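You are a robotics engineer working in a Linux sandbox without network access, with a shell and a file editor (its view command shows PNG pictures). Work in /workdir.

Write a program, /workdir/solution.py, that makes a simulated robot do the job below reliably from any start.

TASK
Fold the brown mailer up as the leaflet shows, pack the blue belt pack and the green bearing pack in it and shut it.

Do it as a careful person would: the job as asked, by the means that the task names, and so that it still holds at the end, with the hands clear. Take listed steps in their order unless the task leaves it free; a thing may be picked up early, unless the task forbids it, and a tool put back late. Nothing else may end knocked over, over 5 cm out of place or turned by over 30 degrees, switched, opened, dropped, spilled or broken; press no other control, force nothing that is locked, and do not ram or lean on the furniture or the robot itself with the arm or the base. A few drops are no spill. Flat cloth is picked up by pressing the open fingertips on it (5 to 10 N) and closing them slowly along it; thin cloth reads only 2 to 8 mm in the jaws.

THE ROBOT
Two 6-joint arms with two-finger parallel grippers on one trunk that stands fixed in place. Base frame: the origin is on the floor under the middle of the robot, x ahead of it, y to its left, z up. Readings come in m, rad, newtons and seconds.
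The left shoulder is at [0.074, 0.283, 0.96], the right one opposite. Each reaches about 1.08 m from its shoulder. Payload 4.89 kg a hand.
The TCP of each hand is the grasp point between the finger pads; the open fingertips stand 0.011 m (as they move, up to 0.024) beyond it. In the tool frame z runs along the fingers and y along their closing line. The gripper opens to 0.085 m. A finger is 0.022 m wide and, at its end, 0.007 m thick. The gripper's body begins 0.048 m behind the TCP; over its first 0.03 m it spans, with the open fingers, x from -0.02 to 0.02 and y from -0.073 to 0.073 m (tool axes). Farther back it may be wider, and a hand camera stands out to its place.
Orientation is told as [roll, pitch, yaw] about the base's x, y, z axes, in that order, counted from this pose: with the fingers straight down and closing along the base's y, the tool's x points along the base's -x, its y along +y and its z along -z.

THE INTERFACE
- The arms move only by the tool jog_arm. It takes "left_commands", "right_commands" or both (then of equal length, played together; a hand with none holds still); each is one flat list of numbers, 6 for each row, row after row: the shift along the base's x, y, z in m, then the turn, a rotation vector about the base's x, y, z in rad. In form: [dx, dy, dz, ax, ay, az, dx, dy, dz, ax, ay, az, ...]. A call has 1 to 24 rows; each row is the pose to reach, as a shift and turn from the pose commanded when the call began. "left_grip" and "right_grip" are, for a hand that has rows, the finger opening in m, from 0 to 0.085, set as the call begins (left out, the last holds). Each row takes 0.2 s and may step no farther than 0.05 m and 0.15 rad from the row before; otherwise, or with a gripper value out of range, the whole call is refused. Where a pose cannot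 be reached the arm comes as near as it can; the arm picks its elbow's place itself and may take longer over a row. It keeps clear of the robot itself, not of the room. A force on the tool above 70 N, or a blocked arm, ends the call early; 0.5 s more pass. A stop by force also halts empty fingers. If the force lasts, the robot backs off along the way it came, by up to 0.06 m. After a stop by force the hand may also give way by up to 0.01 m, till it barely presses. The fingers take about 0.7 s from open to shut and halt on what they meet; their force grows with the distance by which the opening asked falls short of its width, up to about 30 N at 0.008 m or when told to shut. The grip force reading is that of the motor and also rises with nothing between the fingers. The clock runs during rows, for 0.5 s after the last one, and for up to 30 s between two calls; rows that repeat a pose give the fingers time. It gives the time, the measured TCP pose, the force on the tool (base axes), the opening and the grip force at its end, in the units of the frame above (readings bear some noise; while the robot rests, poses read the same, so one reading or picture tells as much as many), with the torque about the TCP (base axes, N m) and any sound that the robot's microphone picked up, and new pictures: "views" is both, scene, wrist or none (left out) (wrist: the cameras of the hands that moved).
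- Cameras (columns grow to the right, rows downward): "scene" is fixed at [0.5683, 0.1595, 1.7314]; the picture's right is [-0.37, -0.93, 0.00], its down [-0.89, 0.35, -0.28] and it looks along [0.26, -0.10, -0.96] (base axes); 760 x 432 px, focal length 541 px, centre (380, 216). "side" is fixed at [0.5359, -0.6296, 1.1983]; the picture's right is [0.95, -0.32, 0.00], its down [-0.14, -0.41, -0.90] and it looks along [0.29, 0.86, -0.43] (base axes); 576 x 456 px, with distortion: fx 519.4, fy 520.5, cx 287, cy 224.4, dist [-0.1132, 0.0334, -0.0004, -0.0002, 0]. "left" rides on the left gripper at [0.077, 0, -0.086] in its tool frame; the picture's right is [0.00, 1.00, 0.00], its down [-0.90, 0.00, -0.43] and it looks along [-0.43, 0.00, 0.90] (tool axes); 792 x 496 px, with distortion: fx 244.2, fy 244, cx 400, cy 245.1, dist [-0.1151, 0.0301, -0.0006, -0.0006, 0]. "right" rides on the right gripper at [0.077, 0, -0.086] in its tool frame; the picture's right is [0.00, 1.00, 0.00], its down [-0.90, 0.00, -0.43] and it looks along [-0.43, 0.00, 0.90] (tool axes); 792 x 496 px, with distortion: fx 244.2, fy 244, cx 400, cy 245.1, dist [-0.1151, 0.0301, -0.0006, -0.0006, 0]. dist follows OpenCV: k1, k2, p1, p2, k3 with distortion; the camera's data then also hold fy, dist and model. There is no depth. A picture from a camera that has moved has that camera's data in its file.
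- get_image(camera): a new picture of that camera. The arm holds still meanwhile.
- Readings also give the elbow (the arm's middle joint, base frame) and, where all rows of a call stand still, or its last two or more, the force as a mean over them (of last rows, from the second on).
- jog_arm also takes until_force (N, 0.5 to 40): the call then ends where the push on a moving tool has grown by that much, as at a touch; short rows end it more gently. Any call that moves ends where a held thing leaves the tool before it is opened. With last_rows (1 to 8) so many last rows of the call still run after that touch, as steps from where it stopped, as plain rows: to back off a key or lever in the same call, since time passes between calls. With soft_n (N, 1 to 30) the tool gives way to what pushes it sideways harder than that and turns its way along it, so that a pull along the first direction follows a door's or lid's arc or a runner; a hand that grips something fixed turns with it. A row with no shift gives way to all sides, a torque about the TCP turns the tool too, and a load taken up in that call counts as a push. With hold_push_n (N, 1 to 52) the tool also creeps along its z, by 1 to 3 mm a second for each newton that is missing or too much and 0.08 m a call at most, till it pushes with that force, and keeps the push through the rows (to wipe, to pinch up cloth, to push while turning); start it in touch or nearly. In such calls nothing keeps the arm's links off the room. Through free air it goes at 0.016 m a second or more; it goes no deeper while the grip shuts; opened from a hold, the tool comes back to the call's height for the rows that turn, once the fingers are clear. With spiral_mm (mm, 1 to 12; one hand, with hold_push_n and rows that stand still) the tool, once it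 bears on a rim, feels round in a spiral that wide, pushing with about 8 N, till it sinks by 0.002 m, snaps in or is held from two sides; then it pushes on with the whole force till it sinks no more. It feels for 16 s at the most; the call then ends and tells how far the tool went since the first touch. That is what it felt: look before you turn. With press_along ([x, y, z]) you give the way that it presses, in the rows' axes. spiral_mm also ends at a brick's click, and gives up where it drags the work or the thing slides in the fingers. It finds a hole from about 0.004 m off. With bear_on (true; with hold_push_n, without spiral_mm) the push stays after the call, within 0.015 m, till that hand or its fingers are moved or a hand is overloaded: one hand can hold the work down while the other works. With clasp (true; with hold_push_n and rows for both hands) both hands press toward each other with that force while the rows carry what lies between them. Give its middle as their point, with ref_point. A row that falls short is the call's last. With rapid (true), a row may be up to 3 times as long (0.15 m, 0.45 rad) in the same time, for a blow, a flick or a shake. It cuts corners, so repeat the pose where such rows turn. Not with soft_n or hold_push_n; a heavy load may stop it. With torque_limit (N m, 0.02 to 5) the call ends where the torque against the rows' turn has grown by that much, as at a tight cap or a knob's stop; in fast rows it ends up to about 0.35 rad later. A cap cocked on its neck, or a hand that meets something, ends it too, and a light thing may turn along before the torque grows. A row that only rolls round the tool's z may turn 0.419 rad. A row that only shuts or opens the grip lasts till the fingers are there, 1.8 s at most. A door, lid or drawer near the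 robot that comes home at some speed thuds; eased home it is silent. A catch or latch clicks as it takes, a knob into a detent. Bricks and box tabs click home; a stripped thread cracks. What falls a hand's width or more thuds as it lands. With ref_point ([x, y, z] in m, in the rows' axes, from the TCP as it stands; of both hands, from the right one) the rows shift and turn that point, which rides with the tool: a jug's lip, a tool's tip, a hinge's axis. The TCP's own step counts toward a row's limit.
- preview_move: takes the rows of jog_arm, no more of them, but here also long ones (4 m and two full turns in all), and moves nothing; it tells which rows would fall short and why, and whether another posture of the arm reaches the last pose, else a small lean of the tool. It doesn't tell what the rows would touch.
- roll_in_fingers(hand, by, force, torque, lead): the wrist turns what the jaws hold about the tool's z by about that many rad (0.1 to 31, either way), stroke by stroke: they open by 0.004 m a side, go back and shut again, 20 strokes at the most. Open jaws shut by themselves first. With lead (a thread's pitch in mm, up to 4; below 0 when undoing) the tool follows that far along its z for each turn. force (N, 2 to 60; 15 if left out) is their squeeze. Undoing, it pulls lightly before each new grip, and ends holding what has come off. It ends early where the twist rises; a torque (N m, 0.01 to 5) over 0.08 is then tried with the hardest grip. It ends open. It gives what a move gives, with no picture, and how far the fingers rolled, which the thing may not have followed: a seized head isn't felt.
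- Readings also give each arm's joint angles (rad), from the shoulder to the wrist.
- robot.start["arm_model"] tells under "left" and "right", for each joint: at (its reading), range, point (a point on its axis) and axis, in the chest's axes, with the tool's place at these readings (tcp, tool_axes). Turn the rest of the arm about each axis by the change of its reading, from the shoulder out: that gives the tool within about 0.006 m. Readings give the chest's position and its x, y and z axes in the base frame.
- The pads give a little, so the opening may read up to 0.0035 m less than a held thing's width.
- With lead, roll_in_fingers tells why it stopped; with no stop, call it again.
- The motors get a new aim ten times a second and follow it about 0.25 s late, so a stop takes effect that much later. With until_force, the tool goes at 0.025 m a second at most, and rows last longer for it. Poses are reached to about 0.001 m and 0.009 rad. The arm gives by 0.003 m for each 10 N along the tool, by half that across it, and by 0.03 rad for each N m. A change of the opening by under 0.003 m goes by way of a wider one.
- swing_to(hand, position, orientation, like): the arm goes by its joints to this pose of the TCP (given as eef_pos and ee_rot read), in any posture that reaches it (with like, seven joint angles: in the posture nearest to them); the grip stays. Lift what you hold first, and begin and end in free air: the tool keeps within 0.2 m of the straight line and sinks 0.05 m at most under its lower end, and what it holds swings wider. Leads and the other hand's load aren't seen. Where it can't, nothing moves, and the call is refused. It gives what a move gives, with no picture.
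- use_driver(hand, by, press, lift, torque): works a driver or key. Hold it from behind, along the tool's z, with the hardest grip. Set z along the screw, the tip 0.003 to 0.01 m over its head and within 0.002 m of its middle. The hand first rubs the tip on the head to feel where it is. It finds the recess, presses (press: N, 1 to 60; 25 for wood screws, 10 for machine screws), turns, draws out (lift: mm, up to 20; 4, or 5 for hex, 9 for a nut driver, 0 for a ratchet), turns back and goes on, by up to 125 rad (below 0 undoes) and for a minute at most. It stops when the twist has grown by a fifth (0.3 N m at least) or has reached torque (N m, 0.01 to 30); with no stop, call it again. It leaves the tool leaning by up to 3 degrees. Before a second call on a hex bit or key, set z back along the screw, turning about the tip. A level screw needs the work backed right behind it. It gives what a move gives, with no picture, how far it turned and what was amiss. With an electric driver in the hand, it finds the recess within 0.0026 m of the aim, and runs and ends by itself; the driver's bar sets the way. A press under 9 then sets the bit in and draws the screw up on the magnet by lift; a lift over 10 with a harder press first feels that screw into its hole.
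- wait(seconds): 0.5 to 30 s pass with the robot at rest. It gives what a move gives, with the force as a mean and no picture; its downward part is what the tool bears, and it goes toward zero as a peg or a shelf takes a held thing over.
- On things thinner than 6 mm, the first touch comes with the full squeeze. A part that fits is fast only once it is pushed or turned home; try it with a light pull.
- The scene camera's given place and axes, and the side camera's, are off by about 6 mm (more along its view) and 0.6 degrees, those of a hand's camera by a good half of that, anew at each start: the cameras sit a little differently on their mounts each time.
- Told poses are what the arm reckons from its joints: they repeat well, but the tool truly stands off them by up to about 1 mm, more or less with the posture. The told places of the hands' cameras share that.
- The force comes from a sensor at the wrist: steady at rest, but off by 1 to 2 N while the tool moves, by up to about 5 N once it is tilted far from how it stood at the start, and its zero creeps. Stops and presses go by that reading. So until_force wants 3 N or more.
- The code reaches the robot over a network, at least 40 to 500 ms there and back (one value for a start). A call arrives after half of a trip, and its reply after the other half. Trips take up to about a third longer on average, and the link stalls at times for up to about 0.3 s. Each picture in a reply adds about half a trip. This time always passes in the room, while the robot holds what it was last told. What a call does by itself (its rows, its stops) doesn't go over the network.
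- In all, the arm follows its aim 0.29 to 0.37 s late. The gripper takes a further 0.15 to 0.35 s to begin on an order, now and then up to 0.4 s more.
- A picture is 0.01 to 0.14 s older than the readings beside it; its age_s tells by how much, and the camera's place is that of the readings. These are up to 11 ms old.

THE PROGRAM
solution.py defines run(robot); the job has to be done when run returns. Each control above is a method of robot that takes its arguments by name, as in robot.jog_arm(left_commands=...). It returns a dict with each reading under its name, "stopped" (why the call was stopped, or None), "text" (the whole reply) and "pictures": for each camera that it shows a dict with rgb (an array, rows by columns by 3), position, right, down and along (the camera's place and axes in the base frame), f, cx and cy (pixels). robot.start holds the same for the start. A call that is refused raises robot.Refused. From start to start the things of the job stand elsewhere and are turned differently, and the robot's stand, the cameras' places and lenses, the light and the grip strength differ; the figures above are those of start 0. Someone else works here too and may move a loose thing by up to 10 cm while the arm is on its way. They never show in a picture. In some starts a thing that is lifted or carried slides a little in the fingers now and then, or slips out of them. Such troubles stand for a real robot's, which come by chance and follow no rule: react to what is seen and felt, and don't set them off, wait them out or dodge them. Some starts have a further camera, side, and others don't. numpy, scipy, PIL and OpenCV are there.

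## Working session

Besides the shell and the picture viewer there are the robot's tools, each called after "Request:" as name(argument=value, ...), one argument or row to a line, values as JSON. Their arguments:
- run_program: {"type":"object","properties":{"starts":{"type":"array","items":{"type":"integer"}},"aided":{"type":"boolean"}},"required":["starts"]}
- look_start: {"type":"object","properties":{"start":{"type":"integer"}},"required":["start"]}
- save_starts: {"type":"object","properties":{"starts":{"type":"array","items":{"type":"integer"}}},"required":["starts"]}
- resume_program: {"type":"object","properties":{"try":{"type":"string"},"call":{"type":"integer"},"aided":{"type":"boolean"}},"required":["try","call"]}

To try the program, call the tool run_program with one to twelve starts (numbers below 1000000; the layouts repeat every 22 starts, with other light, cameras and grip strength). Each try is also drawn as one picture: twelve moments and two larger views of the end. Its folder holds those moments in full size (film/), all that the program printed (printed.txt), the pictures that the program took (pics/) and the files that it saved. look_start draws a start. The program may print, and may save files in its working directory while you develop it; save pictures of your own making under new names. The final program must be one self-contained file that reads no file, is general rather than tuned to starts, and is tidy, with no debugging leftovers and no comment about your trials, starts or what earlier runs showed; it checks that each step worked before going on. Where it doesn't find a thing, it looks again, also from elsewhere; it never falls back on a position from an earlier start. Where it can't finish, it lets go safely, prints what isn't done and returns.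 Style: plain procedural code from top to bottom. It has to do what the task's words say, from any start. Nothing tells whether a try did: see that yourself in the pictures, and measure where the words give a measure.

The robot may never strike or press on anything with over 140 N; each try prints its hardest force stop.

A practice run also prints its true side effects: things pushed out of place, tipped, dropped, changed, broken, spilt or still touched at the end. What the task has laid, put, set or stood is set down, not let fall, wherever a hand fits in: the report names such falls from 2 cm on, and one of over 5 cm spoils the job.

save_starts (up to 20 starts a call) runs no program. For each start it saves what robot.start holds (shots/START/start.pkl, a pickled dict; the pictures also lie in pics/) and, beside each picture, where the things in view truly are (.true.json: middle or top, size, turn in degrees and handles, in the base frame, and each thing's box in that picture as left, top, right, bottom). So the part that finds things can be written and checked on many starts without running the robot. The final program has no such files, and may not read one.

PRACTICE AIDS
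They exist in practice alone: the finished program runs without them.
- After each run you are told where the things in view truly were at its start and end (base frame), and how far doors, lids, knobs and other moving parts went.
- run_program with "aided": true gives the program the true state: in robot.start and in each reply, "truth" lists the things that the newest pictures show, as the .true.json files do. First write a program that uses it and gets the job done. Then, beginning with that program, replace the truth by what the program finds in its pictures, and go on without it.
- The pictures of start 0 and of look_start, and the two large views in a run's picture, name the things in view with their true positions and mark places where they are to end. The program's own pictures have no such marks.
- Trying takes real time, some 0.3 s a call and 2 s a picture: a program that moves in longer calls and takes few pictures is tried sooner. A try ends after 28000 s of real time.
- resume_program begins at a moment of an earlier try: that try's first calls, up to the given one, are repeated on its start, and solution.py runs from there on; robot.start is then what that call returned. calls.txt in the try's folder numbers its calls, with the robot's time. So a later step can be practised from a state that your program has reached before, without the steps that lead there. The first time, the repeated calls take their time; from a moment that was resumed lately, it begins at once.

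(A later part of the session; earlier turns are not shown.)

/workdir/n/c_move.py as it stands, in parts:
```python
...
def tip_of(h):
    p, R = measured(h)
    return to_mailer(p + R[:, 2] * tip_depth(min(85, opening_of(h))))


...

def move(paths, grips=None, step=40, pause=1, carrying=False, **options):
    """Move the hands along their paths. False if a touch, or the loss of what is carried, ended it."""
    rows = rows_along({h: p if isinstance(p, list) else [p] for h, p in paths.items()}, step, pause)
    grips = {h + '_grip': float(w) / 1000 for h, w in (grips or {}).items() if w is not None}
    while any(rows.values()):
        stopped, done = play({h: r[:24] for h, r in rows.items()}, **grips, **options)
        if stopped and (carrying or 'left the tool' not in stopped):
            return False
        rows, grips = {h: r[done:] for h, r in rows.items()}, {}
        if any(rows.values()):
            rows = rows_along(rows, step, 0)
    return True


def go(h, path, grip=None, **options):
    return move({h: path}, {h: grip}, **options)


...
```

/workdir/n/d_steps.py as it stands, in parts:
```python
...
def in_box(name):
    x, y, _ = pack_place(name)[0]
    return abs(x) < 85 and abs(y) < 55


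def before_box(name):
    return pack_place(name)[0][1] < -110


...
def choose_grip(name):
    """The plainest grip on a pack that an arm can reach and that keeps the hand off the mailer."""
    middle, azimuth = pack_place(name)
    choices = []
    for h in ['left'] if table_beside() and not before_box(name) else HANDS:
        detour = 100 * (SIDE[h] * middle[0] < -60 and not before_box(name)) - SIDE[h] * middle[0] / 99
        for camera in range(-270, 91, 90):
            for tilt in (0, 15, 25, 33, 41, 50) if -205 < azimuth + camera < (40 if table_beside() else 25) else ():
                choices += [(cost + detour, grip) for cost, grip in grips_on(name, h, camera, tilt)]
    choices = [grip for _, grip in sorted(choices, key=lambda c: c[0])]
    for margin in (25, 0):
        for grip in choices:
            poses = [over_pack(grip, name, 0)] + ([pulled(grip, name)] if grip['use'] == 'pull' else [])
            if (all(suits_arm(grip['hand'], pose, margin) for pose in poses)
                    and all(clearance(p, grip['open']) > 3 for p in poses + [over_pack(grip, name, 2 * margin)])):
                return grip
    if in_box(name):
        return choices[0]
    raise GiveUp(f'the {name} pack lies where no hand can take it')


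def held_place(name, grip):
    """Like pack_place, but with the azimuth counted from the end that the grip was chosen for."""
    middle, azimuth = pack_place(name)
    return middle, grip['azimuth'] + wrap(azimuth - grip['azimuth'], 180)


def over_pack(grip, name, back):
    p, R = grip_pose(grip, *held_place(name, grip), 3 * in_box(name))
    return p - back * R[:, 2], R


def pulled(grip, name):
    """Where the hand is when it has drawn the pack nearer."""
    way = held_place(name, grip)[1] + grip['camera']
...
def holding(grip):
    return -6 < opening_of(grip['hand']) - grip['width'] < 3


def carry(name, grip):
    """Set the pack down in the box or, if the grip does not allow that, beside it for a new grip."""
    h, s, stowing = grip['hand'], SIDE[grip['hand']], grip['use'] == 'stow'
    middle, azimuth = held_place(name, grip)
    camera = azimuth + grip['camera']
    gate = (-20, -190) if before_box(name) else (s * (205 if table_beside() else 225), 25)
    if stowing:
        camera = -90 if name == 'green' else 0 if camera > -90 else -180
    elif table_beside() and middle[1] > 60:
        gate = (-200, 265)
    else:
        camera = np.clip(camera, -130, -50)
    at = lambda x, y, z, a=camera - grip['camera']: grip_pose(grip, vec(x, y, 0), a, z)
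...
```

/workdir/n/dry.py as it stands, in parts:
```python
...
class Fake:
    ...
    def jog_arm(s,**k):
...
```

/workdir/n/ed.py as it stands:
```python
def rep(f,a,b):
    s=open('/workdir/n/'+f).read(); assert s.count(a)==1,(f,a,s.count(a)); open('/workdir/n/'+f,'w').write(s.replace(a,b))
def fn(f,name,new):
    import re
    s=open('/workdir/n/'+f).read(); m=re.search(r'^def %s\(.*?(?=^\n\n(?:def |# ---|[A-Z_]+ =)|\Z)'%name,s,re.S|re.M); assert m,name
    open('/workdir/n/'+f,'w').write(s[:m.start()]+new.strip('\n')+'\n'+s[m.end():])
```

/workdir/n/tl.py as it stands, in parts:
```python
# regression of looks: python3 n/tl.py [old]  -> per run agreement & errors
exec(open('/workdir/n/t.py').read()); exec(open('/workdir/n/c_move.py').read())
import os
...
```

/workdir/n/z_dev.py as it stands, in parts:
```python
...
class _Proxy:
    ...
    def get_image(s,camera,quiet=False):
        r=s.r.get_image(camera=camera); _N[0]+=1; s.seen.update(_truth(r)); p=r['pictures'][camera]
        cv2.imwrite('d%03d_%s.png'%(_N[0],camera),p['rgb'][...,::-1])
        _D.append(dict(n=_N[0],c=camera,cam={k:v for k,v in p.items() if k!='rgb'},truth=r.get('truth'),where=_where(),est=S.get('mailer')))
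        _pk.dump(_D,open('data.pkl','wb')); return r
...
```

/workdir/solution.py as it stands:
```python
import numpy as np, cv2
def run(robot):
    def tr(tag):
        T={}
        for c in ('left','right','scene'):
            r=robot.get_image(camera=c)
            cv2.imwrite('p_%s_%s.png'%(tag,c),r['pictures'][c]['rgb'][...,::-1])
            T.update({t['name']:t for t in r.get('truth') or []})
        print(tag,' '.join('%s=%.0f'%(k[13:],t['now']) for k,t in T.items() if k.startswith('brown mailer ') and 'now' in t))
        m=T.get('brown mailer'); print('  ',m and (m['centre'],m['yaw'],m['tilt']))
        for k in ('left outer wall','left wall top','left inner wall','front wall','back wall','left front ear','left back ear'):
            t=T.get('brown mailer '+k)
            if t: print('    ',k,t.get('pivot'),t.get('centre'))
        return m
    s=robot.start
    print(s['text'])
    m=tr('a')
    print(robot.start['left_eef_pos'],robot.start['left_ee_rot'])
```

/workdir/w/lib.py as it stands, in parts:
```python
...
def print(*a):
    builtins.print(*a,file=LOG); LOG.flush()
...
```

Request:
resume_program(
  try="065_start163",
  call=137,
  aided=true,
)

```text
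start 163: the program ran to its end; ended at 309 s after 3 calls; force stops 0; side effects: mailer right back ear is still touched; mailer left side is still touched; mailer left roll is still touched; mailer left inner is still touched; mailer front is still touched; picture: runs/068_start163/film.png
truly, at the start (base frame, m): brown mailer middle [0.621, 0.149, 0.741], turned 31.0 degrees; blue belt pack middle [0.287, 0.276, 0.748], turned -105.0 degrees; brown mailer inside top [0.619, 0.152, 0.743], turned 31.0 degrees; green bearing pack middle [0.871, 0.414, 0.748], turned -163.0 degrees; mailer leaflet middle [0.58, 0.52, 0.883], turned 0.0 degrees; brown mailer tuck flap middle [0.493, 0.363, 0.741], turned to -0.0 degrees (shut 90.0, open 0.0); brown mailer lid middle [0.534, 0.294, 0.741], turned to -0.0 degrees (shut 90.0, open 0.0); brown mailer right lid wing middle [0.622, 0.348, 0.741], turned to 0.0 degrees (shut 90.0, open 0.0); brown mailer left front ear middle [0.566, 0.018, 0.741], turned to -0.0 degrees (shut 90.0, open 0.0); brown mailer left outer wall middle [0.516, 0.086, 0.741], turned to -0.0 degrees (shut 90.0, open 0.0); brown mailer left wall top middle [0.488, 0.069, 0.741], turned to 0.0 degrees (shut 90.0, open 0.0); brown mailer left inner wall middle [0.461, 0.053, 0.741], turned to 0.0 degrees (shut 90.0, open 0.0); brown mailer left lid wing middle [0.445, 0.242, 0.741], turned to 0.0 degrees (shut 90.0, open 0.0); brown mailer front wall middle [0.665, 0.076, 0.741], turned to 0.0 degrees (shut 90.0, open 0.0); brown mailer back wall middle [0.577, 0.222, 0.741], turned to -0.0 degrees (shut 90.0, open 0.0); brown mailer right back ear middle [0.677, 0.28, 0.741], turned to 0.0 degrees (shut 90.0, open 0.0)
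truly, at the end (base frame, m): brown mailer middle [0.769, 0.112, 0.741], turned -39.0 degrees; blue belt pack middle [0.287, 0.276, 0.748], turned -105.0 degrees; brown mailer inside top [0.772, 0.115, 0.743], turned -39.0 degrees; green bearing pack middle [0.871, 0.414, 0.748], turned -163.0 degrees; brown mailer left inner wall middle [0.702, 0.167, 0.774], turned to 118.7 degrees (shut 90.0, open 0.0); brown mailer left outer wall middle [0.697, 0.171, 0.771], turned to 90.4 degrees (shut 90.0, open 0.0); brown mailer left front ear middle [0.677, 0.141, 0.772], turned to 90.0 degrees (shut 90.0, open 0.0); brown mailer right front ear middle [0.816, 0.027, 0.773], turned to 89.9 degrees (shut 90.0, open 0.0); brown mailer left wall top middle [0.7, 0.169, 0.801], turned to 60.9 degrees (shut 90.0, open 0.0); brown mailer right back ear middle [0.862, 0.078, 0.77], turned to 83.4 degrees (shut 90.0, open 0.0); brown mailer left back ear middle [0.72, 0.194, 0.77], turned to 90.0 degrees (shut 90.0, open 0.0); brown mailer right outer wall middle [0.864, 0.034, 0.742], turned to 0.7 degrees (shut 90.0, open 0.0); brown mailer right wall top middle [0.889, 0.014, 0.742], turned to 0.5 degrees (shut 90.0, open 0.0); brown mailer front wall middle [0.731, 0.065, 0.77], turned to 81.6 degrees (shut 90.0, open 0.0); brown mailer right inner wall middle [0.913, -0.007, 0.743], turned to 0.3 degrees (shut 90.0, open 0.0); brown mailer back wall middle [0.806, 0.156, 0.771], turned to 88.2 degrees (shut 90.0, open 0.0)
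truly, parts that move: brown mailer tuck flap turns from 90 (shut) to 0 (open) degrees: -0 at the start, -0 to -0 on the way, -0 at the end; brown mailer lid turns from 90 (shut) to 0 (open) degrees: -0 at the start, -101.1 to 7 on the way, -54.4 at the end; brown mailer right lid wing turns from 90 (shut) to 0 (open) degrees: 0 at the start, 0 to 82.9 on the way, 51.3 at the end; brown mailer left front ear turns from 90 (shut) to 0 (open) degrees: -0 at the start, -17.8 to 159 on the way, 90 at the end; brown mailer left outer wall turns from 90 (shut) to 0 (open) degrees: -0 at the start, -0 to 90.5 on the way, 90.4 at the end; brown mailer left wall top turns from 90 (shut) to 0 (open) degrees: 0 at the start, 0 to 75.1 on the way, 60.9 at the end; brown mailer left inner wall turns from 90 (shut) to 0 (open) degrees: 0 at the start, 0 to 121.6 on the way, 118.7 at the end; brown mailer left lid wing turns from 90 (shut) to 0 (open) degrees: 0 at the start, 0 to 74.9 on the way, 39.5 at the end
time_s: 308.1
left_eef_pos: [0.6914, 0.1583, 0.7754]
left_ee_rot: [-0.045, -0.817, 0.978]
left_force: [-8.0, 3.3, 43.9]
left_mean force: [-8.0, 2.85, 41.79]
left_still pressing with: 45
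left_ft_torque: [-0.75, 0.97, -0.07]
left_grip_width: 0.0108
left_grip_force: 11.6
left_joint angles: [0.449, 0.859, 0.0, 1.663, 2.737, 2.367, 1.316]
left_elbow: [0.3469, 0.2741, 1.238]
right_eef_pos: [0.8297, 0.049, 0.7689]
right_ee_rot: [-0.017, -0.623, 1.009]
right_force: [-0.8, 0.5, -2.2]
right_mean force: [-0.83, 0.42, -2.06]
right_ft_torque: [0.15, -0.21, -0.03]
right_grip_width: 0.0239
right_grip_force: 0.9
right_joint angles: [0.297, 1.072, 0.0, 1.182, 2.761, 1.194, -0.607]
right_elbow: [0.4152, -0.304, 1.163]
left joints allow a turn about the tool's z of: [4.363, -1.745]
chest position: [-0.0011, -0.0002, 0.9601]
chest axes: [[1.0, 0.0, 0.0011], [0.0, 1.0, 0.0001], [-0.0011, -0.0001, 1.0]]
a left inner wall=119 left outer wall=90 left front ear=90 right front ear=90 left wall top=61 right back ear=83 left back ear=90 right outer wall=1 right wall top=0 front wall=82 right inner wall=0 back wall=88
   ([0.769, 0.112, 0.741], -39.0, 0)
     left outer wall [0.697, 0.171, 0.741] [0.697, 0.171, 0.771]
     left wall top [0.697, 0.171, 0.799] [0.7, 0.169, 0.801]
     left inner wall [0.702, 0.167, 0.803] [0.702, 0.167, 0.774]
     front wall [0.733, 0.068, 0.741] [0.731, 0.065, 0.77]
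     back wall [0.805, 0.156, 0.742] [0.806, 0.156, 0.771]
     left front ear [0.661, 0.122, 0.771] [0.677, 0.141, 0.772]
     left back ear [0.736, 0.213, 0.771] [0.72, 0.194, 0.77]
[0.6914, 0.1583, 0.7754] [-0.045, -0.817, 0.978]
```

```bash
cd /workdir; cat > /tmp/pv.py <<'E'
import numpy as np, cv2
from scipy.spatial.transform import Rotation as Ro
V=%r
def run(robot):
    a=np.radians(-39); X=np.array([np.cos(a),np.sin(a),0]); Y=np.array([-np.sin(a),np.cos(a),0]); Z=np.array([0,0,1.])
    def tr(tag,r):
        T={t['name']:t for t in robot.get_image(camera='right').get('truth') or []}
        p=np.array(r['left_eef_pos'])-[0.769,0.112,0.741]
        print(tag,'CLICK' if 'click' in r['text'] else '',r['stopped'] and r['stopped'][:30],np.round([1000*p@X,1000*p@Y,1000*p@Z],1),np.round([np.dot(r['left_force'],v) for v in (X,Y,Z)]),r['left_grip_width'],r['left_grip_force'],' '.join('%%s=%%.0f'%%(k[13:],t['now']) for k,t in T.items() if k[13:] in('left wall top','left inner wall','left outer wall','front wall','back wall')))
        if 'click' in r['text']: raise SystemExit
    def rows(*L): return [float(v) for l in L for v in np.r_[(l[0]*X+l[1]*Y+l[2]*Z)/1000,np.radians(l[3]*X+l[4]*Y+l[5]*Z)]]
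    O=(0,0,0,0,0,0)
    def press(tag,f,g=None,L=[O]*8):
        k={} if g is None else {'left_grip':g/1000}
        tr(tag,robot.jog_arm(left_commands=rows(*L),hold_push_n=f,bear_on=True,press_along=[0,0,-1],**k))
    try:
        if V==0:
            press('open13 52',52,13); press('g10',52,10); press('g0',52,0)
            press('g7',52,7.5)
            tr('more',robot.jog_arm(left_commands=rows((0,0,-4,0,0,0)),until_force=10))
        if V==1:
            press('sway x',45,None,[(1.5,0,0,0,0,0)]*2+[(-1.5,0,0,0,0,0)]*3+[O]*3)
            press('sway x3',45,None,[(3,0,0,0,0,0)]*2+[(-3,0,0,0,0,0)]*3+[O]*3)
            press('sway y',45,None,[(0,3,0,0,0,0)]*2+[(0,-3,0,0,0,0)]*3+[O]*3)
            press('roll',45,None,[(0,0,0,0,4,0)]*3+[(0,0,0,0,-4,0)]*3+[O]*3)
            press('yaw',45,None,[(0,0,0,0,0,3)]*3+[(0,0,0,0,0,-3)]*3+[O]*3)
        if V==2:
            press('ease',3,13)
            tr('front',robot.jog_arm(left_commands=rows((0,0,4,0,0,0),(0,-20,4,0,0,0),(0,-20,4,0,0,0))))
            press('p25',25,7); press('p45',45); press('p52',52)
            press('ease',3,13)
            tr('back',robot.jog_arm(left_commands=rows((0,0,4,0,0,0),(0,32,4,0,0,0),(0,32,4,0,0,0))))
            press('p25',25,7); press('p45',45); press('p52',52)
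    except SystemExit: pass
E
python3 -c "open('solution.py','w').write(open('/tmp/pv.py').read()%0)"
```

```text
(no output)
```

Request:
resume_program(
  try="065_start163",
  call=137,
  aided=true,
)

```text
start 163: the program ran to its end; ended at 321 s after 10 calls; force stops 0; side effects: mailer right back ear is still touched; mailer left side is still touched; mailer left roll is still touched; mailer left inner is still touched; mailer front is still touched; picture: runs/069_start163/film.png
truly, at the start (base frame, m): brown mailer middle [0.621, 0.149, 0.741], turned 31.0 degrees; blue belt pack middle [0.287, 0.276, 0.748], turned -105.0 degrees; brown mailer inside top [0.619, 0.152, 0.743], turned 31.0 degrees; green bearing pack middle [0.871, 0.414, 0.748], turned -163.0 degrees; mailer leaflet middle [0.58, 0.52, 0.883], turned 0.0 degrees; brown mailer tuck flap middle [0.493, 0.363, 0.741], turned to -0.0 degrees (shut 90.0, open 0.0); brown mailer lid middle [0.534, 0.294, 0.741], turned to -0.0 degrees (shut 90.0, open 0.0); brown mailer right lid wing middle [0.622, 0.348, 0.741], turned to 0.0 degrees (shut 90.0, open 0.0); brown mailer left front ear middle [0.566, 0.018, 0.741], turned to -0.0 degrees (shut 90.0, open 0.0); brown mailer left outer wall middle [0.516, 0.086, 0.741], turned to -0.0 degrees (shut 90.0, open 0.0); brown mailer left wall top middle [0.488, 0.069, 0.741], turned to 0.0 degrees (shut 90.0, open 0.0); brown mailer left inner wall middle [0.461, 0.053, 0.741], turned to 0.0 degrees (shut 90.0, open 0.0); brown mailer left lid wing middle [0.445, 0.242, 0.741], turned to 0.0 degrees (shut 90.0, open 0.0); brown mailer front wall middle [0.665, 0.076, 0.741], turned to 0.0 degrees (shut 90.0, open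 0.0); brown mailer back wall middle [0.577, 0.222, 0.741], turned to -0.0 degrees (shut 90.0, open 0.0); brown mailer right back ear middle [0.677, 0.28, 0.741], turned to 0.0 degrees (shut 90.0, open 0.0)
truly, at the end (base frame, m): brown mailer middle [0.77, 0.11, 0.742], turned -40.0 degrees; blue belt pack middle [0.287, 0.276, 0.748], turned -105.0 degrees; brown mailer inside top [0.773, 0.113, 0.743], turned -40.0 degrees; green bearing pack middle [0.871, 0.414, 0.748], turned -163.0 degrees; brown mailer left inner wall middle [0.703, 0.166, 0.774], turned to 117.2 degrees (shut 90.0, open 0.0); brown mailer left outer wall middle [0.699, 0.17, 0.771], turned to 90.3 degrees (shut 90.0, open 0.0); brown mailer left front ear middle [0.678, 0.14, 0.772], turned to 90.0 degrees (shut 90.0, open 0.0); brown mailer right front ear middle [0.816, 0.025, 0.773], turned to 89.9 degrees (shut 90.0, open 0.0); brown mailer left wall top middle [0.701, 0.168, 0.801], turned to 62.4 degrees (shut 90.0, open 0.0); brown mailer right back ear middle [0.863, 0.079, 0.772], turned to 86.1 degrees (shut 90.0, open 0.0); brown mailer right outer wall middle [0.864, 0.032, 0.742], turned to 0.7 degrees (shut 90.0, open 0.0); brown mailer right wall top middle [0.889, 0.011, 0.742], turned to 0.5 degrees (shut 90.0, open 0.0); brown mailer front wall middle [0.731, 0.064, 0.77], turned to 81.5 degrees (shut 90.0, open 0.0); brown mailer right inner wall middle [0.913, -0.009, 0.743], turned to 0.3 degrees (shut 90.0, open 0.0); brown mailer back wall middle [0.809, 0.157, 0.77], turned to 82.1 degrees (shut 90.0, open 0.0); brown mailer right lid wing middle [0.911, 0.13, 0.84], turned to 51.3 degrees (shut 90.0, open 0.0)
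truly, parts that move: brown mailer tuck flap turns from 90 (shut) to 0 (open) degrees: -0 at the start, -0 to -0 on the way, -0 at the end; brown mailer lid turns from 90 (shut) to 0 (open) degrees: -0 at the start, -0 to -0 on the way, -0 at the end; brown mailer right lid wing turns from 90 (shut) to 0 (open) degrees: 0 at the start, 0 to 51.3 on the way, 51.3 at the end; brown mailer left front ear turns from 90 (shut) to 0 (open) degrees: -0 at the start, -0 to 90.6 on the way, 90 at the end; brown mailer left outer wall turns from 90 (shut) to 0 (open) degrees: -0 at the start, -0 to 90.5 on the way, 90.3 at the end; brown mailer left wall top turns from 90 (shut) to 0 (open) degrees: 0 at the start, 0 to 62.6 on the way, 62.4 at the end; brown mailer left inner wall turns from 90 (shut) to 0 (open) degrees: 0 at the start, 0 to 118.9 on the way, 117.2 at the end; brown mailer left lid wing turns from 90 (shut) to 0 (open) degrees: 0 at the start, 0 to 39.5 on the way, 39.5 at the end
open13 52  None [-88.6 -13.2  32.8] [-9. -2. 52.] 0.0132 0.1 left inner wall=114 left outer wall=90 left wall top=62 front wall=82 back wall=82
g10  None [-88.3 -13.2  32.7] [-8. -1. 52.] 0.0125 6.0 left inner wall=114 left outer wall=90 left wall top=63 front wall=82 back wall=82
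g0  None [-88.5 -13.1  32.7] [-6. -1. 51.] 0.0112 30.0 left inner wall=117 left outer wall=90 left wall top=62 front wall=81 back wall=82
g7  None [-88.1 -13.1  32.7] [-4. -2. 53.] 0.0112 10.5 left inner wall=117 left outer wall=90 left wall top=62 front wall=82 back wall=82
more  None [-88.  -13.   32.6] [-6. -1. 62.] 0.0112 10.3 left inner wall=117 left outer wall=90 left wall top=62 front wall=82 back wall=82
```

```bash
cd /workdir; python3 -c "open('solution.py','w').write(open('/tmp/pv.py').read()%1)"
```

```text
(no output)
```

Request:
resume_program(
  try="065_start163",
  call=137,
  aided=true,
)

```text
start 163: the program ran to its end; ended at 322 s after 10 calls; force stops 0; side effects: mailer right back ear is still touched; mailer left side is still touched; mailer left roll is still touched; mailer left inner is still touched; mailer front is still touched; picture: runs/070_start163/film.png
truly, at the start (base frame, m): brown mailer middle [0.621, 0.149, 0.741], turned 31.0 degrees; blue belt pack middle [0.287, 0.276, 0.748], turned -105.0 degrees; brown mailer inside top [0.619, 0.152, 0.743], turned 31.0 degrees; green bearing pack middle [0.871, 0.414, 0.748], turned -163.0 degrees; mailer leaflet middle [0.58, 0.52, 0.883], turned 0.0 degrees; brown mailer tuck flap middle [0.493, 0.363, 0.741], turned to -0.0 degrees (shut 90.0, open 0.0); brown mailer lid middle [0.534, 0.294, 0.741], turned to -0.0 degrees (shut 90.0, open 0.0); brown mailer right lid wing middle [0.622, 0.348, 0.741], turned to 0.0 degrees (shut 90.0, open 0.0); brown mailer left front ear middle [0.566, 0.018, 0.741], turned to -0.0 degrees (shut 90.0, open 0.0); brown mailer left outer wall middle [0.516, 0.086, 0.741], turned to -0.0 degrees (shut 90.0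, open 0.0); brown mailer left wall top middle [0.488, 0.069, 0.741], turned to 0.0 degrees (shut 90.0, open 0.0); brown mailer left inner wall middle [0.461, 0.053, 0.741], turned to 0.0 degrees (shut 90.0, open 0.0); brown mailer left lid wing middle [0.445, 0.242, 0.741], turned to 0.0 degrees (shut 90.0, open 0.0); brown mailer front wall middle [0.665, 0.076, 0.741], turned to 0.0 degrees (shut 90.0, open 0.0); brown mailer back wall middle [0.577, 0.222, 0.741], turned to -0.0 degrees (shut 90.0, open 0.0); brown mailer right back ear middle [0.677, 0.28, 0.741], turned to 0.0 degrees (shut 90.0, open 0.0)
truly, at the end (base frame, m): brown mailer middle [0.771, 0.109, 0.742], turned -40.0 degrees; blue belt pack middle [0.287, 0.276, 0.748], turned -105.0 degrees; brown mailer inside top [0.773, 0.112, 0.743], turned -40.0 degrees; green bearing pack middle [0.871, 0.414, 0.748], turned -163.0 degrees; brown mailer left inner wall middle [0.704, 0.165, 0.774], turned to 116.8 degrees (shut 90.0, open 0.0); brown mailer left outer wall middle [0.699, 0.17, 0.771], turned to 90.4 degrees (shut 90.0, open 0.0); brown mailer left front ear middle [0.679, 0.14, 0.772], turned to 90.0 degrees (shut 90.0, open 0.0); brown mailer right front ear middle [0.816, 0.024, 0.773], turned to 89.8 degrees (shut 90.0, open 0.0); brown mailer left wall top middle [0.702, 0.167, 0.801], turned to 62.9 degrees (shut 90.0, open 0.0); brown mailer right back ear middle [0.863, 0.078, 0.772], turned to 86.9 degrees (shut 90.0, open 0.0); brown mailer right outer wall middle [0.864, 0.03, 0.742], turned to -0.0 degrees (shut 90.0, open 0.0); brown mailer right wall top middle [0.889, 0.009, 0.742], turned to 0.5 degrees (shut 90.0, open 0.0); brown mailer front wall middle [0.731,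 0.063, 0.77], turned to 81.6 degrees (shut 90.0, open 0.0); brown mailer right inner wall middle [0.913, -0.011, 0.742], turned to 0.3 degrees (shut 90.0, open 0.0); brown mailer back wall middle [0.81, 0.156, 0.77], turned to 82.1 degrees (shut 90.0, open 0.0); brown mailer right lid wing middle [0.911, 0.128, 0.841], turned to 51.3 degrees (shut 90.0, open 0.0)
truly, parts that move: brown mailer tuck flap turns from 90 (shut) to 0 (open) degrees: -0 at the start, -0 to -0 on the way, -0 at the end; brown mailer lid turns from 90 (shut) to 0 (open) degrees: -0 at the start, -0 to -0 on the way, -0 at the end; brown mailer right lid wing turns from 90 (shut) to 0 (open) degrees: 0 at the start, 0 to 51.3 on the way, 51.3 at the end; brown mailer left front ear turns from 90 (shut) to 0 (open) degrees: -0 at the start, -0 to 90 on the way, 90 at the end; brown mailer left outer wall turns from 90 (shut) to 0 (open) degrees: -0 at the start, -0 to 90.4 on the way, 90.4 at the end; brown mailer left wall top turns from 90 (shut) to 0 (open) degrees: 0 at the start, 0 to 62.9 on the way, 62.9 at the end; brown mailer left inner wall turns from 90 (shut) to 0 (open) degrees: 0 at the start, 0 to 118.9 on the way, 116.8 at the end; brown mailer left lid wing turns from 90 (shut) to 0 (open) degrees: 0 at the start, 0 to 39.5 on the way, 39.5 at the end
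sway x  None [-89.2 -12.8  34.3] [-8. -3. 45.] 0.0108 12.3 left inner wall=118 left outer wall=90 left wall top=61 front wall=82 back wall=88
sway x3  None [-88.9 -12.8  34.2] [-8. -2. 47.] 0.0108 11.7 left inner wall=118 left outer wall=90 left wall top=62 front wall=82 back wall=85
sway y  None [-88.9 -12.7  34.1] [-4. -2. 43.] 0.0108 11.8 left inner wall=118 left outer wall=90 left wall top=62 front wall=82 back wall=82
roll  None [-88.6 -12.8  33.7] [-3. -2. 45.] 0.0112 13.1 left inner wall=117 left outer wall=90 left wall top=63 front wall=82 back wall=82
yaw  None [-87.2 -12.9  33.5] [-5. -2. 45.] 0.0112 12.7 left inner wall=117 left outer wall=90 left wall top=63 front wall=82 back wall=82
```

```bash
cd /workdir; python3 -c "open('solution.py','w').write(open('/tmp/pv.py').read()%2)"
```

```text
(no output)
```

Request:
resume_program(
  try="065_start163",
  call=137,
  aided=true,
)

```text
start 163: the program ran to its end; ended at 336 s after 20 calls; force stops 0; side effects: mailer left side is still touched; mailer left roll is still touched; mailer left inner is still touched; mailer front is still touched; picture: runs/071_start163/film.png
truly, at the start (base frame, m): brown mailer middle [0.621, 0.149, 0.741], turned 31.0 degrees; blue belt pack middle [0.287, 0.276, 0.748], turned -105.0 degrees; brown mailer inside top [0.619, 0.152, 0.743], turned 31.0 degrees; green bearing pack middle [0.871, 0.414, 0.748], turned -163.0 degrees; mailer leaflet middle [0.58, 0.52, 0.883], turned 0.0 degrees; brown mailer tuck flap middle [0.493, 0.363, 0.741], turned to -0.0 degrees (shut 90.0, open 0.0); brown mailer lid middle [0.534, 0.294, 0.741], turned to -0.0 degrees (shut 90.0, open 0.0); brown mailer right lid wing middle [0.622, 0.348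, 0.741], turned to 0.0 degrees (shut 90.0, open 0.0); brown mailer left front ear middle [0.566, 0.018, 0.741], turned to -0.0 degrees (shut 90.0, open 0.0); brown mailer left outer wall middle [0.516, 0.086, 0.741], turned to -0.0 degrees (shut 90.0, open 0.0); brown mailer left wall top middle [0.488, 0.069, 0.741], turned to 0.0 degrees (shut 90.0, open 0.0); brown mailer left inner wall middle [0.461, 0.053, 0.741], turned to 0.0 degrees (shut 90.0, open 0.0); brown mailer left lid wing middle [0.445, 0.242, 0.741], turned to 0.0 degrees (shut 90.0, open 0.0); brown mailer front wall middle [0.665, 0.076, 0.741], turned to 0.0 degrees (shut 90.0, open 0.0); brown mailer back wall middle [0.577, 0.222, 0.741], turned to -0.0 degrees (shut 90.0, open 0.0); brown mailer right back ear middle [0.677, 0.28, 0.741], turned to 0.0 degrees (shut 90.0, open 0.0)
truly, at the end (base frame, m): brown mailer middle [0.776, 0.119, 0.741], turned -40.0 degrees; blue belt pack middle [0.287, 0.276, 0.748], turned -105.0 degrees; brown mailer inside top [0.779, 0.123, 0.743], turned -40.0 degrees; green bearing pack middle [0.871, 0.414, 0.748], turned -163.0 degrees; brown mailer left inner wall middle [0.71, 0.176, 0.774], turned to 116.7 degrees (shut 90.0, open 0.0); brown mailer left outer wall middle [0.705, 0.18, 0.771], turned to 90.4 degrees (shut 90.0, open 0.0); brown mailer right front ear middle [0.822, 0.034, 0.772], turned to 89.7 degrees (shut 90.0, open 0.0); brown mailer left front ear middle [0.684, 0.15, 0.772], turned to 90.0 degrees (shut 90.0, open 0.0); brown mailer left wall top middle [0.708, 0.177, 0.801], turned to 63.0 degrees (shut 90.0, open 0.0); brown mailer right outer wall middle [0.87, 0.04, 0.742], turned to 0.7 degrees (shut 90.0, open 0.0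); brown mailer right back ear middle [0.87, 0.087, 0.772], turned to 82.5 degrees (shut 90.0, open 0.0); brown mailer right wall top middle [0.894, 0.019, 0.742], turned to 0.5 degrees (shut 90.0, open 0.0); brown mailer front wall middle [0.737, 0.073, 0.77], turned to 81.8 degrees (shut 90.0, open 0.0); brown mailer right inner wall middle [0.919, -0.001, 0.743], turned to 0.3 degrees (shut 90.0, open 0.0); brown mailer back wall middle [0.815, 0.166, 0.77], turned to 82.1 degrees (shut 90.0, open 0.0); brown mailer left lid wing middle [0.769, 0.264, 0.839], turned to 39.4 degrees (shut 90.0, open 0.0)
truly, parts that move: brown mailer tuck flap turns from 90 (shut) to 0 (open) degrees: -0 at the start, -0 to -0 on the way, -0 at the end; brown mailer lid turns from 90 (shut) to 0 (open) degrees: -0 at the start, -0 to -0 on the way, -0 at the end; brown mailer right lid wing turns from 90 (shut) to 0 (open) degrees: 0 at the start, 0 to 51.3 on the way, 51.3 at the end; brown mailer left front ear turns from 90 (shut) to 0 (open) degrees: -0 at the start, -0 to 90 on the way, 90 at the end; brown mailer left outer wall turns from 90 (shut) to 0 (open) degrees: -0 at the start, -0 to 90.4 on the way, 90.4 at the end; brown mailer left wall top turns from 90 (shut) to 0 (open) degrees: 0 at the start, 0 to 63 on the way, 63 at the end; brown mailer left inner wall turns from 90 (shut) to 0 (open) degrees: 0 at the start, 0 to 118.9 on the way, 116.7 at the end; brown mailer left lid wing turns from 90 (shut) to 0 (open) degrees: 0 at the start, 0 to 39.5 on the way, 39.4 at the end
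ease  None [-90.5 -11.   35.5] [ 2. -1.  4.] 0.0132 0.6 left inner wall=117 left outer wall=90 left wall top=61 front wall=82 back wall=82
front  None [-90.1 -30.9  39.7] [1. 1. 2.] 0.0136 1.2 left inner wall=115 left outer wall=90 left wall top=59 front wall=82 back wall=82
p25  None [-89.9 -30.5  35.8] [-5.  1. 23.] 0.0099 7.2 left inner wall=118 left outer wall=90 left wall top=61 front wall=82 back wall=82
p45  None [-89.2 -30.8  34.1] [-8.  3. 44.] 0.0104 7.8 left inner wall=118 left outer wall=90 left wall top=61 front wall=82 back wall=82
p52  None [-88.7 -31.1  33.7] [-10.   3.  52.] 0.0104 8.4 left inner wall=118 left outer wall=90 left wall top=62 front wall=82 back wall=82
ease  None [-89.7 -30.7  35.1] [4. 1. 4.] 0.0136 1.1 left inner wall=116 left outer wall=90 left wall top=62 front wall=82 back wall=82
back  None [-90.1   1.2  38.9] [ 0. -1.  2.] 0.014 2.1 left inner wall=118 left outer wall=90 left wall top=60 front wall=82 back wall=82
p25  None [-89.5  -0.3  36. ] [-5. -2. 25.] 0.0112 11.9 left inner wall=119 left outer wall=90 left wall top=61 front wall=82 back wall=82
p45  None [-89.4  -0.3  34.5] [-9. -1. 44.] 0.0112 13.3 left inner wall=117 left outer wall=90 left wall top=62 front wall=82 back wall=82
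p52  None [-89.1  -0.5  34.2] [-9. -3. 51.] 0.0112 13.1 left inner wall=117 left outer wall=90 left wall top=63 front wall=82 back wall=82
```

```bash
cd /workdir; grep -h "latch_side" runs/066_start163/log.txt | cut -c1-200; grep -h -A12 "== roll_left" runs/066_start163/log.txt | head -0; for r in 053_start124 053_start125 054_start141; do echo $r; grep -h "latch_side" runs/$r/log.txt | cut -c1-130 | head -9; done
```

```text
#141 305s latch_side L(-89.3 -4.1 15.7) F(2 -0 -0) w13.6/1 
#142 307s latch_side L(-89.0 33.0 34.9) F(3 -2 2) w13.6/1 
#143 308s latch_side L(-89.4 33.5 23.8) F(2 -1 3) w13.6/1 TOUCH
#144 311s latch_side L(-89.7 33.6 24.3) F(1 -0 2) w9.2/5 
#145 313s pres/latch_side L(-89.8 33.2 22.9) F(-4 1 24) w9.2/5 
#146 315s latch_side R(91.0 16.6 9.3) F(-1 -0 -2) w23.9/0 
#147 318s pres/latch_side L(-88.2 32.4 19.8) F(-7 0 43) w9.7/6 heard: click, click
#148 320s pres/latch_side L(-88.3 32.4 20.5) F(1 -2 10) w9.7/31 
#172 370s latch_side R(90.2 -3.5 14.1) F(-1 0 -1) w13.2/0 
#173 372s latch_side R(90.0 34.9 32.6) F(-2 2 -4) w13.2/0 
#174 374s latch_side R(89.9 34.9 21.1) F(-1 2 -3) w13.2/0 heard: click, click | TOUCH
#175 376s latch_side R(90.6 35.1 21.1) F(1 2 -2) w9.7/6 
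#176 378s pres/latch_side R(90.3 35.5 19.0) F(1 5 25) w9.7/6 
#177 380s pres/latch_side R(90.3 34.4 17.5) F(2 2 47) w9.7/6 
#178 383s pres/latch_side R(90.6 34.2 18.5) F(1 1 7) w9.7/32 
053_start124
053_start125
054_start141grep: runs/053_start124/log.txt: No such file or directory
grep: runs/053_start125/log.txt: No such file or directory
grep: runs/054_start141/log.txt: No such file or directory
```

```bash
cd /workdir; python3 - <<'E'
s=open('/tmp/pv.py').read()
s=s.replace("    except SystemExit: pass","""        if V==3:
            press('ease',3,13)
            r=robot.jog_arm(right_commands=rows((0,-4,17,0,0,0),(0,-4,17,0,0,0)),right_grip=.026)
            r=robot.jog_arm(right_commands=rows(O,O,O,O),right_grip=0); tr('pinch %%.4f'%%r['right_grip_width'],r)
            for k in range(2):
                r=robot.jog_arm(right_commands=rows((0,0,-5,0,0,0),(0,0,-10,0,0,0)),until_force=36); tr('draw %%.4f %%.4f'%%(r['right_grip_width'],r['right_eef_pos'][2]),r)
            press('p25',25,7); press('p45',45); press('p52',52); press('p6',6,0); press('p52',52,7.5)
            for c in ('left','right'): cv2.imwrite('p_%%s.png'%%c,robot.get_image(camera=c)['pictures'][c]['rgb'][...,::-1])
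    except SystemExit: pass""")
open('/tmp/pv.py','w').write(s); open('solution.py','w').write(s%3)
E
```

```text
(no output)
```

Request:
resume_program(
  try="065_start163",
  call=137,
  aided=true,
)

```text
start 163: the program ran to its end; ended at 335 s after 21 calls; force stops 0; side effects: mailer right front ear is still touched; mailer left side is still touched; mailer left roll is still touched; mailer left inner is still touched; mailer front is still touched; picture: runs/072_start163/film.png
truly, at the start (base frame, m): brown mailer middle [0.621, 0.149, 0.741], turned 31.0 degrees; blue belt pack middle [0.287, 0.276, 0.748], turned -105.0 degrees; brown mailer inside top [0.619, 0.152, 0.743], turned 31.0 degrees; green bearing pack middle [0.871, 0.414, 0.748], turned -163.0 degrees; mailer leaflet middle [0.58, 0.52, 0.883], turned 0.0 degrees; brown mailer tuck flap middle [0.493, 0.363, 0.741], turned to -0.0 degrees (shut 90.0, open 0.0); brown mailer lid middle [0.534, 0.294, 0.741], turned to -0.0 degrees (shut 90.0, open 0.0); brown mailer right lid wing middle [0.622, 0.348, 0.741], turned to 0.0 degrees (shut 90.0, open 0.0); brown mailer left front ear middle [0.566, 0.018, 0.741], turned to -0.0 degrees (shut 90.0, open 0.0); brown mailer left outer wall middle [0.516, 0.086, 0.741], turned to -0.0 degrees (shut 90.0, open 0.0); brown mailer left wall top middle [0.488, 0.069, 0.741], turned to 0.0 degrees (shut 90.0, open 0.0); brown mailer left inner wall middle [0.461, 0.053, 0.741], turned to 0.0 degrees (shut 90.0, open 0.0); brown mailer left lid wing middle [0.445, 0.242, 0.741], turned to 0.0 degrees (shut 90.0, open 0.0); brown mailer front wall middle [0.665, 0.076, 0.741], turned to 0.0 degrees (shut 90.0,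 open 0.0); brown mailer back wall middle [0.577, 0.222, 0.741], turned to -0.0 degrees (shut 90.0, open 0.0); brown mailer right back ear middle [0.677, 0.28, 0.741], turned to 0.0 degrees (shut 90.0, open 0.0)
truly, at the end (base frame, m): brown mailer middle [0.769, 0.113, 0.741], turned -37.0 degrees; blue belt pack middle [0.287, 0.276, 0.748], turned -105.0 degrees; brown mailer inside top [0.772, 0.116, 0.743], turned -37.0 degrees; green bearing pack middle [0.871, 0.414, 0.748], turned -163.0 degrees; brown mailer left inner wall middle [0.7, 0.166, 0.774], turned to 114.1 degrees (shut 90.0, open 0.0); brown mailer left outer wall middle [0.695, 0.169, 0.771], turned to 90.2 degrees (shut 90.0, open 0.0); brown mailer right front ear middle [0.82, 0.034, 0.769], turned to 94.0 degrees (shut 90.0, open 0.0); brown mailer left front ear middle [0.679, 0.143, 0.769], turned to 89.8 degrees (shut 90.0, open 0.0); brown mailer left wall top middle [0.698, 0.167, 0.801], turned to 65.8 degrees (shut 90.0, open 0.0); brown mailer right back ear middle [0.865, 0.084, 0.772], turned to 82.5 degrees (shut 90.0, open 0.0); brown mailer right outer wall middle [0.867, 0.038, 0.742], turned to 0.3 degrees (shut 90.0, open 0.0); brown mailer right wall top middle [0.892, 0.018, 0.742], turned to 0.5 degrees (shut 90.0, open 0.0); brown mailer front wall middle [0.735, 0.068, 0.77], turned to 90.4 degrees (shut 90.0, open 0.0); brown mailer right inner wall middle [0.917, -0.001, 0.742], turned to 0.3 degrees (shut 90.0, open 0.0); brown mailer back wall middle [0.806, 0.161, 0.77], turned to 82.3 degrees (shut 90.0, open 0.0); brown mailer left lid wing middle [0.756, 0.257, 0.838], turned to 39.4 degrees (shut 90.0, open 0.0)
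truly, parts that move: brown mailer tuck flap turns from 90 (shut) to 0 (open) degrees: -0 at the start, -0 to -0 on the way, -0 at the end; brown mailer lid turns from 90 (shut) to 0 (open) degrees: -0 at the start, -0 to -0 on the way, -0 at the end; brown mailer right lid wing turns from 90 (shut) to 0 (open) degrees: 0 at the start, 0 to 51.3 on the way, 51.3 at the end; brown mailer left front ear turns from 90 (shut) to 0 (open) degrees: -0 at the start, -0 to 90 on the way, 89.8 at the end; brown mailer left outer wall turns from 90 (shut) to 0 (open) degrees: -0 at the start, -0 to 90.4 on the way, 90.2 at the end; brown mailer left wall top turns from 90 (shut) to 0 (open) degrees: 0 at the start, 0 to 65.8 on the way, 65.8 at the end; brown mailer left inner wall turns from 90 (shut) to 0 (open) degrees: 0 at the start, 0 to 118.9 on the way, 114.1 at the end; brown mailer left lid wing turns from 90 (shut) to 0 (open) degrees: 0 at the start, 0 to 39.5 on the way, 39.4 at the end
ease  None [-90.5 -11.   35.5] [ 2. -1.  4.] 0.0132 0.6 left inner wall=117 left outer wall=90 left wall top=61 front wall=82 back wall=82
pinch 0.0032  None [-89.7 -11.5  35.7] [ 4. -1.  3.] 0.0132 1.0 left inner wall=116 left outer wall=90 left wall top=60 front wall=82 back wall=82
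draw 0.0032 0.7841  None [-89.9 -11.3  36. ] [3. 1. 4.] 0.0132 1.0 left inner wall=116 left outer wall=90 left wall top=60 front wall=83 back wall=82
draw 0.0032 0.7809  None [-90.1 -10.3  37.4] [3. 2. 6.] 0.0132 1.1 left inner wall=116 left outer wall=90 left wall top=60 front wall=86 back wall=82
p25  None [-90.4 -10.1  38.3] [-2.  3. 26.] 0.0104 11.0 left inner wall=118 left outer wall=90 left wall top=61 front wall=89 back wall=82
p45  None [-90.6 -10.   37.5] [-7.  6. 43.] 0.0104 11.2 left inner wall=117 left outer wall=90 left wall top=63 front wall=90 back wall=82
p52  None [-90.1  -9.9  36.8] [-10.   6.  54.] 0.0104 11.3 left inner wall=116 left outer wall=90 left wall top=64 front wall=90 back wall=82
p6  None [-90.2 -10.9  37.3] [4. 2. 6.] 0.0099 31.3 left inner wall=114 left outer wall=90 left wall top=65 front wall=90 back wall=82
p52  None [-89.9 -10.4  36.2] [-10.   5.  51.] 0.0104 7.6 left inner wall=114 left outer wall=90 left wall top=66 front wall=90 back wall=82
```

```bash
cd /workdir; ls runs/068_start163; python3 - <<'E'
import cv2,numpy as np
a=cv2.imread('runs/068_start163/p_a_left.png'); b=cv2.imread('runs/068_start163/p_a_right.png')
cv2.imwrite('/tmp/m.png',np.vstack([cv2.resize(a[60:400,150:650],None,fx=2,fy=2,interpolation=cv2.INTER_CUBIC),cv2.resize(b[60:400,0:500],None,fx=2,fy=2,interpolation=cv2.INTER_CUBIC)]))
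E
grep -n "PANELS" -A22 n/b_see.py | head -50
```

```text
calls.txt
film
film.png
p_a_left.png
p_a_right.png
p_a_scene.png
pics
printed.txt
solution.py
48:PANELS = make_panels()
49:RIM = make_rim(PANELS)
50-CARD = (0.18, 0.29)
51-
52-
53-def flat_mailer(x, y, yaw):
54:    return {**dict.fromkeys(PANELS, 0.0), 'x': x, 'y': y, 'yaw': yaw, 'z': TABLE, 'roll': 0.0, 'pitch': 0.0}
55-
56-
57-def place_panels(q):
58-    """Turn and shift of each panel from the flat blank into the base frame."""
59-    placed = {}
60:    for name, (parent, point, way, _) in PANELS.items():
61-        if parent is None:
62-            placed[name] = rz(q['yaw']) @ ry(q['roll']) @ rx(q['pitch']), vec(q['x'], q['y'], q['z'])
63-        else:
64-            R, t = placed[parent]
65-            fold = turn(q[name] * vec(way[1], -way[0], 0))
66-            c = vec(*point, 1.5)
67-            placed[name] = R @ fold, t + R @ (c - fold @ c)
68-    return np.array([p[0] for p in placed.values()]), np.array([p[1] for p in placed.values()])
69-
70-
71-# ---------------------------------------------------------------- pictures
72-
73-def make_shot(name, picture):
74-    """A picture with its camera and the colour measures that the searches use."""
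75-    rgb = cv2.GaussianBlur(picture['rgb'].astype(np.float32), (0, 0), 0.7)
76-    light = np.percentile(rgb[::4, ::4].max(2), 95)
77-    logs = np.log(rgb + 0.04 * light)
78-    dist = picture.get('dist')
79-    return {
80-        'name': name, 'rgb': rgb, 'bright': rgb.max(2) / light,
81-        'red': logs[..., 0] - logs[..., 1], 'yellow': logs[..., 1] - logs[..., 2],
82-        'position': 1000 * vec(*picture['position']),
--
133:    for i, (_, _, _, outline) in enumerate(PANELS.values()):
134-        a = np.array(outline, float)
135-        ring = (a[:, None] + (np.roll(a, -1, 0) - a)[:, None] * np.arange(8)[:, None] / 8).reshape(-1, 2)
136-        for z in (0, 1.5, 3):
137-            pixels = project(shot, q, np.c_[ring, np.full(len(ring), z)] @ R[i].T + t[i])[0]
138-            cv2.fillPoly(mask, [np.round(16 * (2 * pixels + 0.5)).astype(np.int32)], 255, shift=4)
139-    return mask
140-
141-
142-def learn_card(shot, q):
143-    """Note the card's colour in this camera, from where the mailer is known to lie."""
144-    inside = cv2.erode(silhouette(shot, q)[::2, ::2], np.ones((7, 7))) > 0
145-    inside &= shot['bright'] > 0.35
146-    if inside.sum() < 500:
```

View /tmp/m.png

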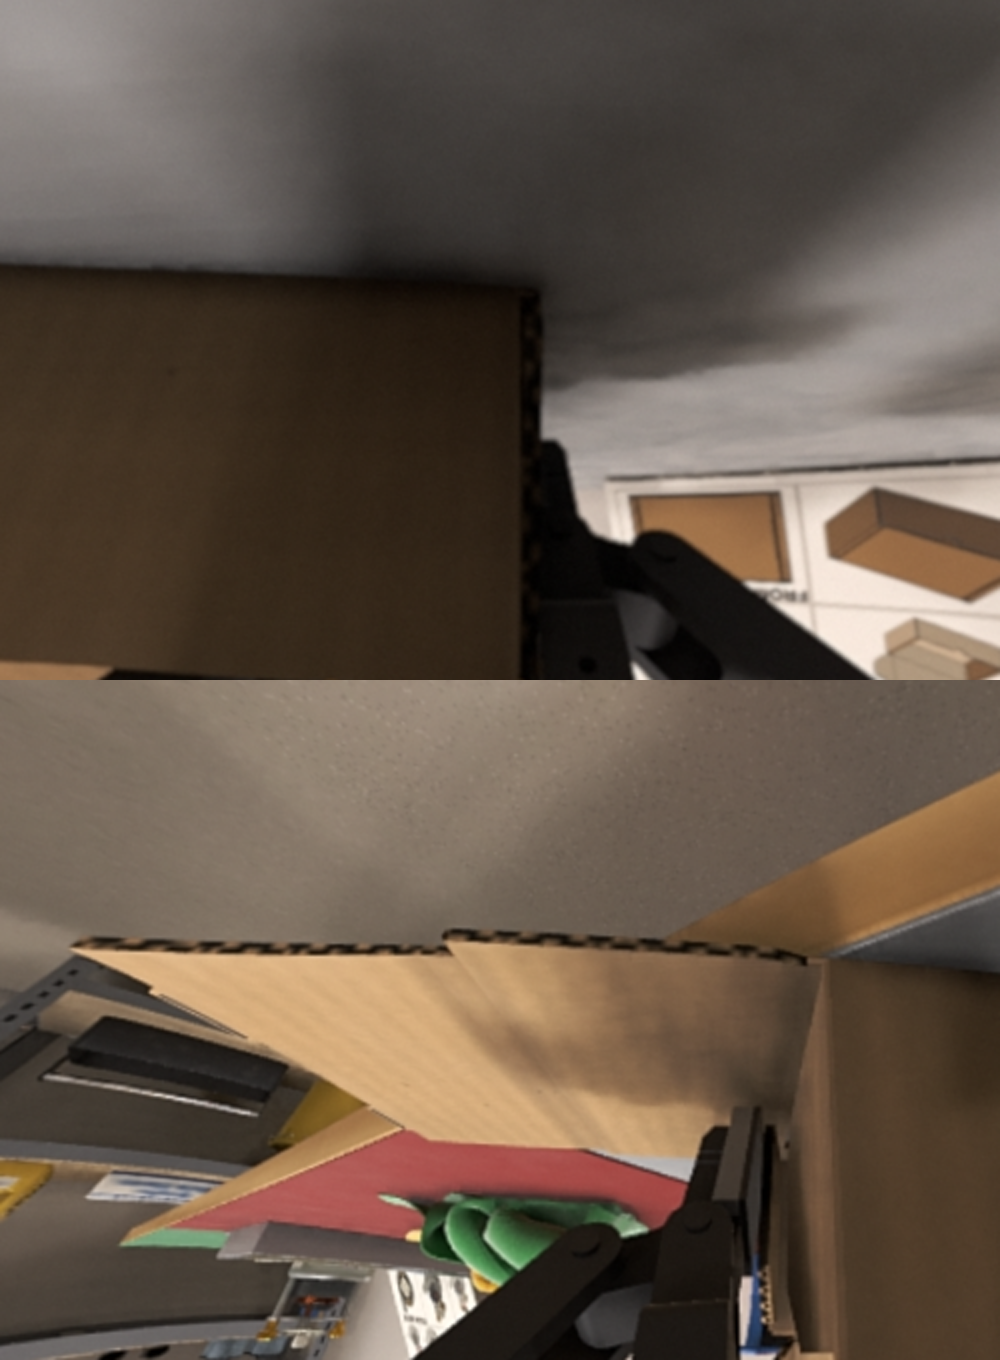

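```bash
cd /workdir; python3 - <<'E'
s=open('/tmp/pv.py').read()
s=s.replace("rows((0,-4,17,0,0,0),(0,-4,17,0,0,0))","rows((2,4,17,0,0,0),(2,4,17,0,0,0))").replace("for k in range(2):","for k in range(3):")
open('solution.py','w').write(s%3)
exec(open('/workdir/n/ed.py').read())
rep('c_move.py','''def move(paths, grips=None, step=40, pause=1, carrying=False, **options):
    """Move the hands along their paths. False if a touch, or the loss of what is carried, ended it."""''','''def move(paths, grips=None, step=40, pause=1, load_lost=None, **options):
    """Move the hands along their paths. False if a touch, or the loss of what is carried, ended it."""''')
rep('c_move.py','''        if stopped and (carrying or 'left the tool' not in stopped):''','''        if stopped and ('left the tool' not in stopped or load_lost and load_lost()):''')
rep('d_steps.py','''    if in_box(name):
        path = [at(*middle[:2], 22, azimuth)] + ([] if stowing else [at(0, 0, 75), at(x, y, 75)])
    elif before_box(name):
        path = [at(*middle[:2], 10, azimuth), at(*gate, 10)]
        if stowing:
            path += [at(x, -150, 10), at(x, -145, 75), at(x, y, 75)]
    else:
        wide = (s * max(s * middle[0], s * gate[0]), min(middle[1], 200))
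        if gate[1] > 200:
            wide = (min(middle[0] + 50, gate[0]), gate[1])
        path = [at(*middle[:2], 10, azimuth), at(*wide, 10, azimuth), at(*gate, 10)]
        if stowing:
            path += [at(s * 185, y, 10), at(s * 175, y, 75), at(x, y, 75)]
    if go(h, path + [at(x, y, 22 if stowing else 10)], carrying=True) and holding(grip):
        go(h, at(x, y, z), until_force=4, pause=0, carrying=True)
        if name == 'green' and stowing and tip_of(h)[2] > 16:
            go(h, [at(x, y, 22), at(x, y - 7, 22), at(x, y - 7, z)], until_force=4, pause=0, carrying=True)
''','''    lost = lambda: not holding(grip)
    bring = lambda path, **options: go(h, path, load_lost=lost, **options) and not lost()
    if in_box(name):
        low, over_wall = [at(*middle[:2], 22, azimuth)], [at(0, 0, 75), at(x, y, 75)] * (not stowing)
    elif before_box(name):
        low = [at(*middle[:2], 10, azimuth), at(*gate, 10)] + [at(x, -150, 10)] * stowing
        over_wall = [at(x, -145, 75), at(x, y, 75)] * stowing
    else:
        wide = (s * max(s * middle[0], s * gate[0]), min(middle[1], 200))
        if gate[1] > 200:
            wide = (min(middle[0] + 50, gate[0]), gate[1])
        low = [at(*middle[:2], 10, azimuth), at(*wide, 10, azimuth), at(*gate, 10)] + [at(s * 185, y, 10)] * stowing
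        over_wall = [at(s * 175, y, 75), at(x, y, 75)] * stowing
    if bring(low, pause=0) and bring(over_wall + [at(x, y, 22 if stowing else 10)]):
        bring(at(x, y, z), until_force=4, pause=0)
        if name == 'green' and stowing and tip_of(h)[2] > 16 and not lost():
            bring([at(x, y, 22), at(x, y - 7, 22), at(x, y - 7, z)], until_force=4, pause=0)
''')
rep('d_steps.py','''    """Set the pack down in the box or, if the grip does not allow that, beside it for a new grip."""''','''    """Set the pack down in the box or, if the grip does not allow that, beside it for a new grip.

    It is carried just off the table, and lifted higher only to cross the wall.
    """''')
E
grep -n "carrying" n/*.py
```

```text
(no output)
```

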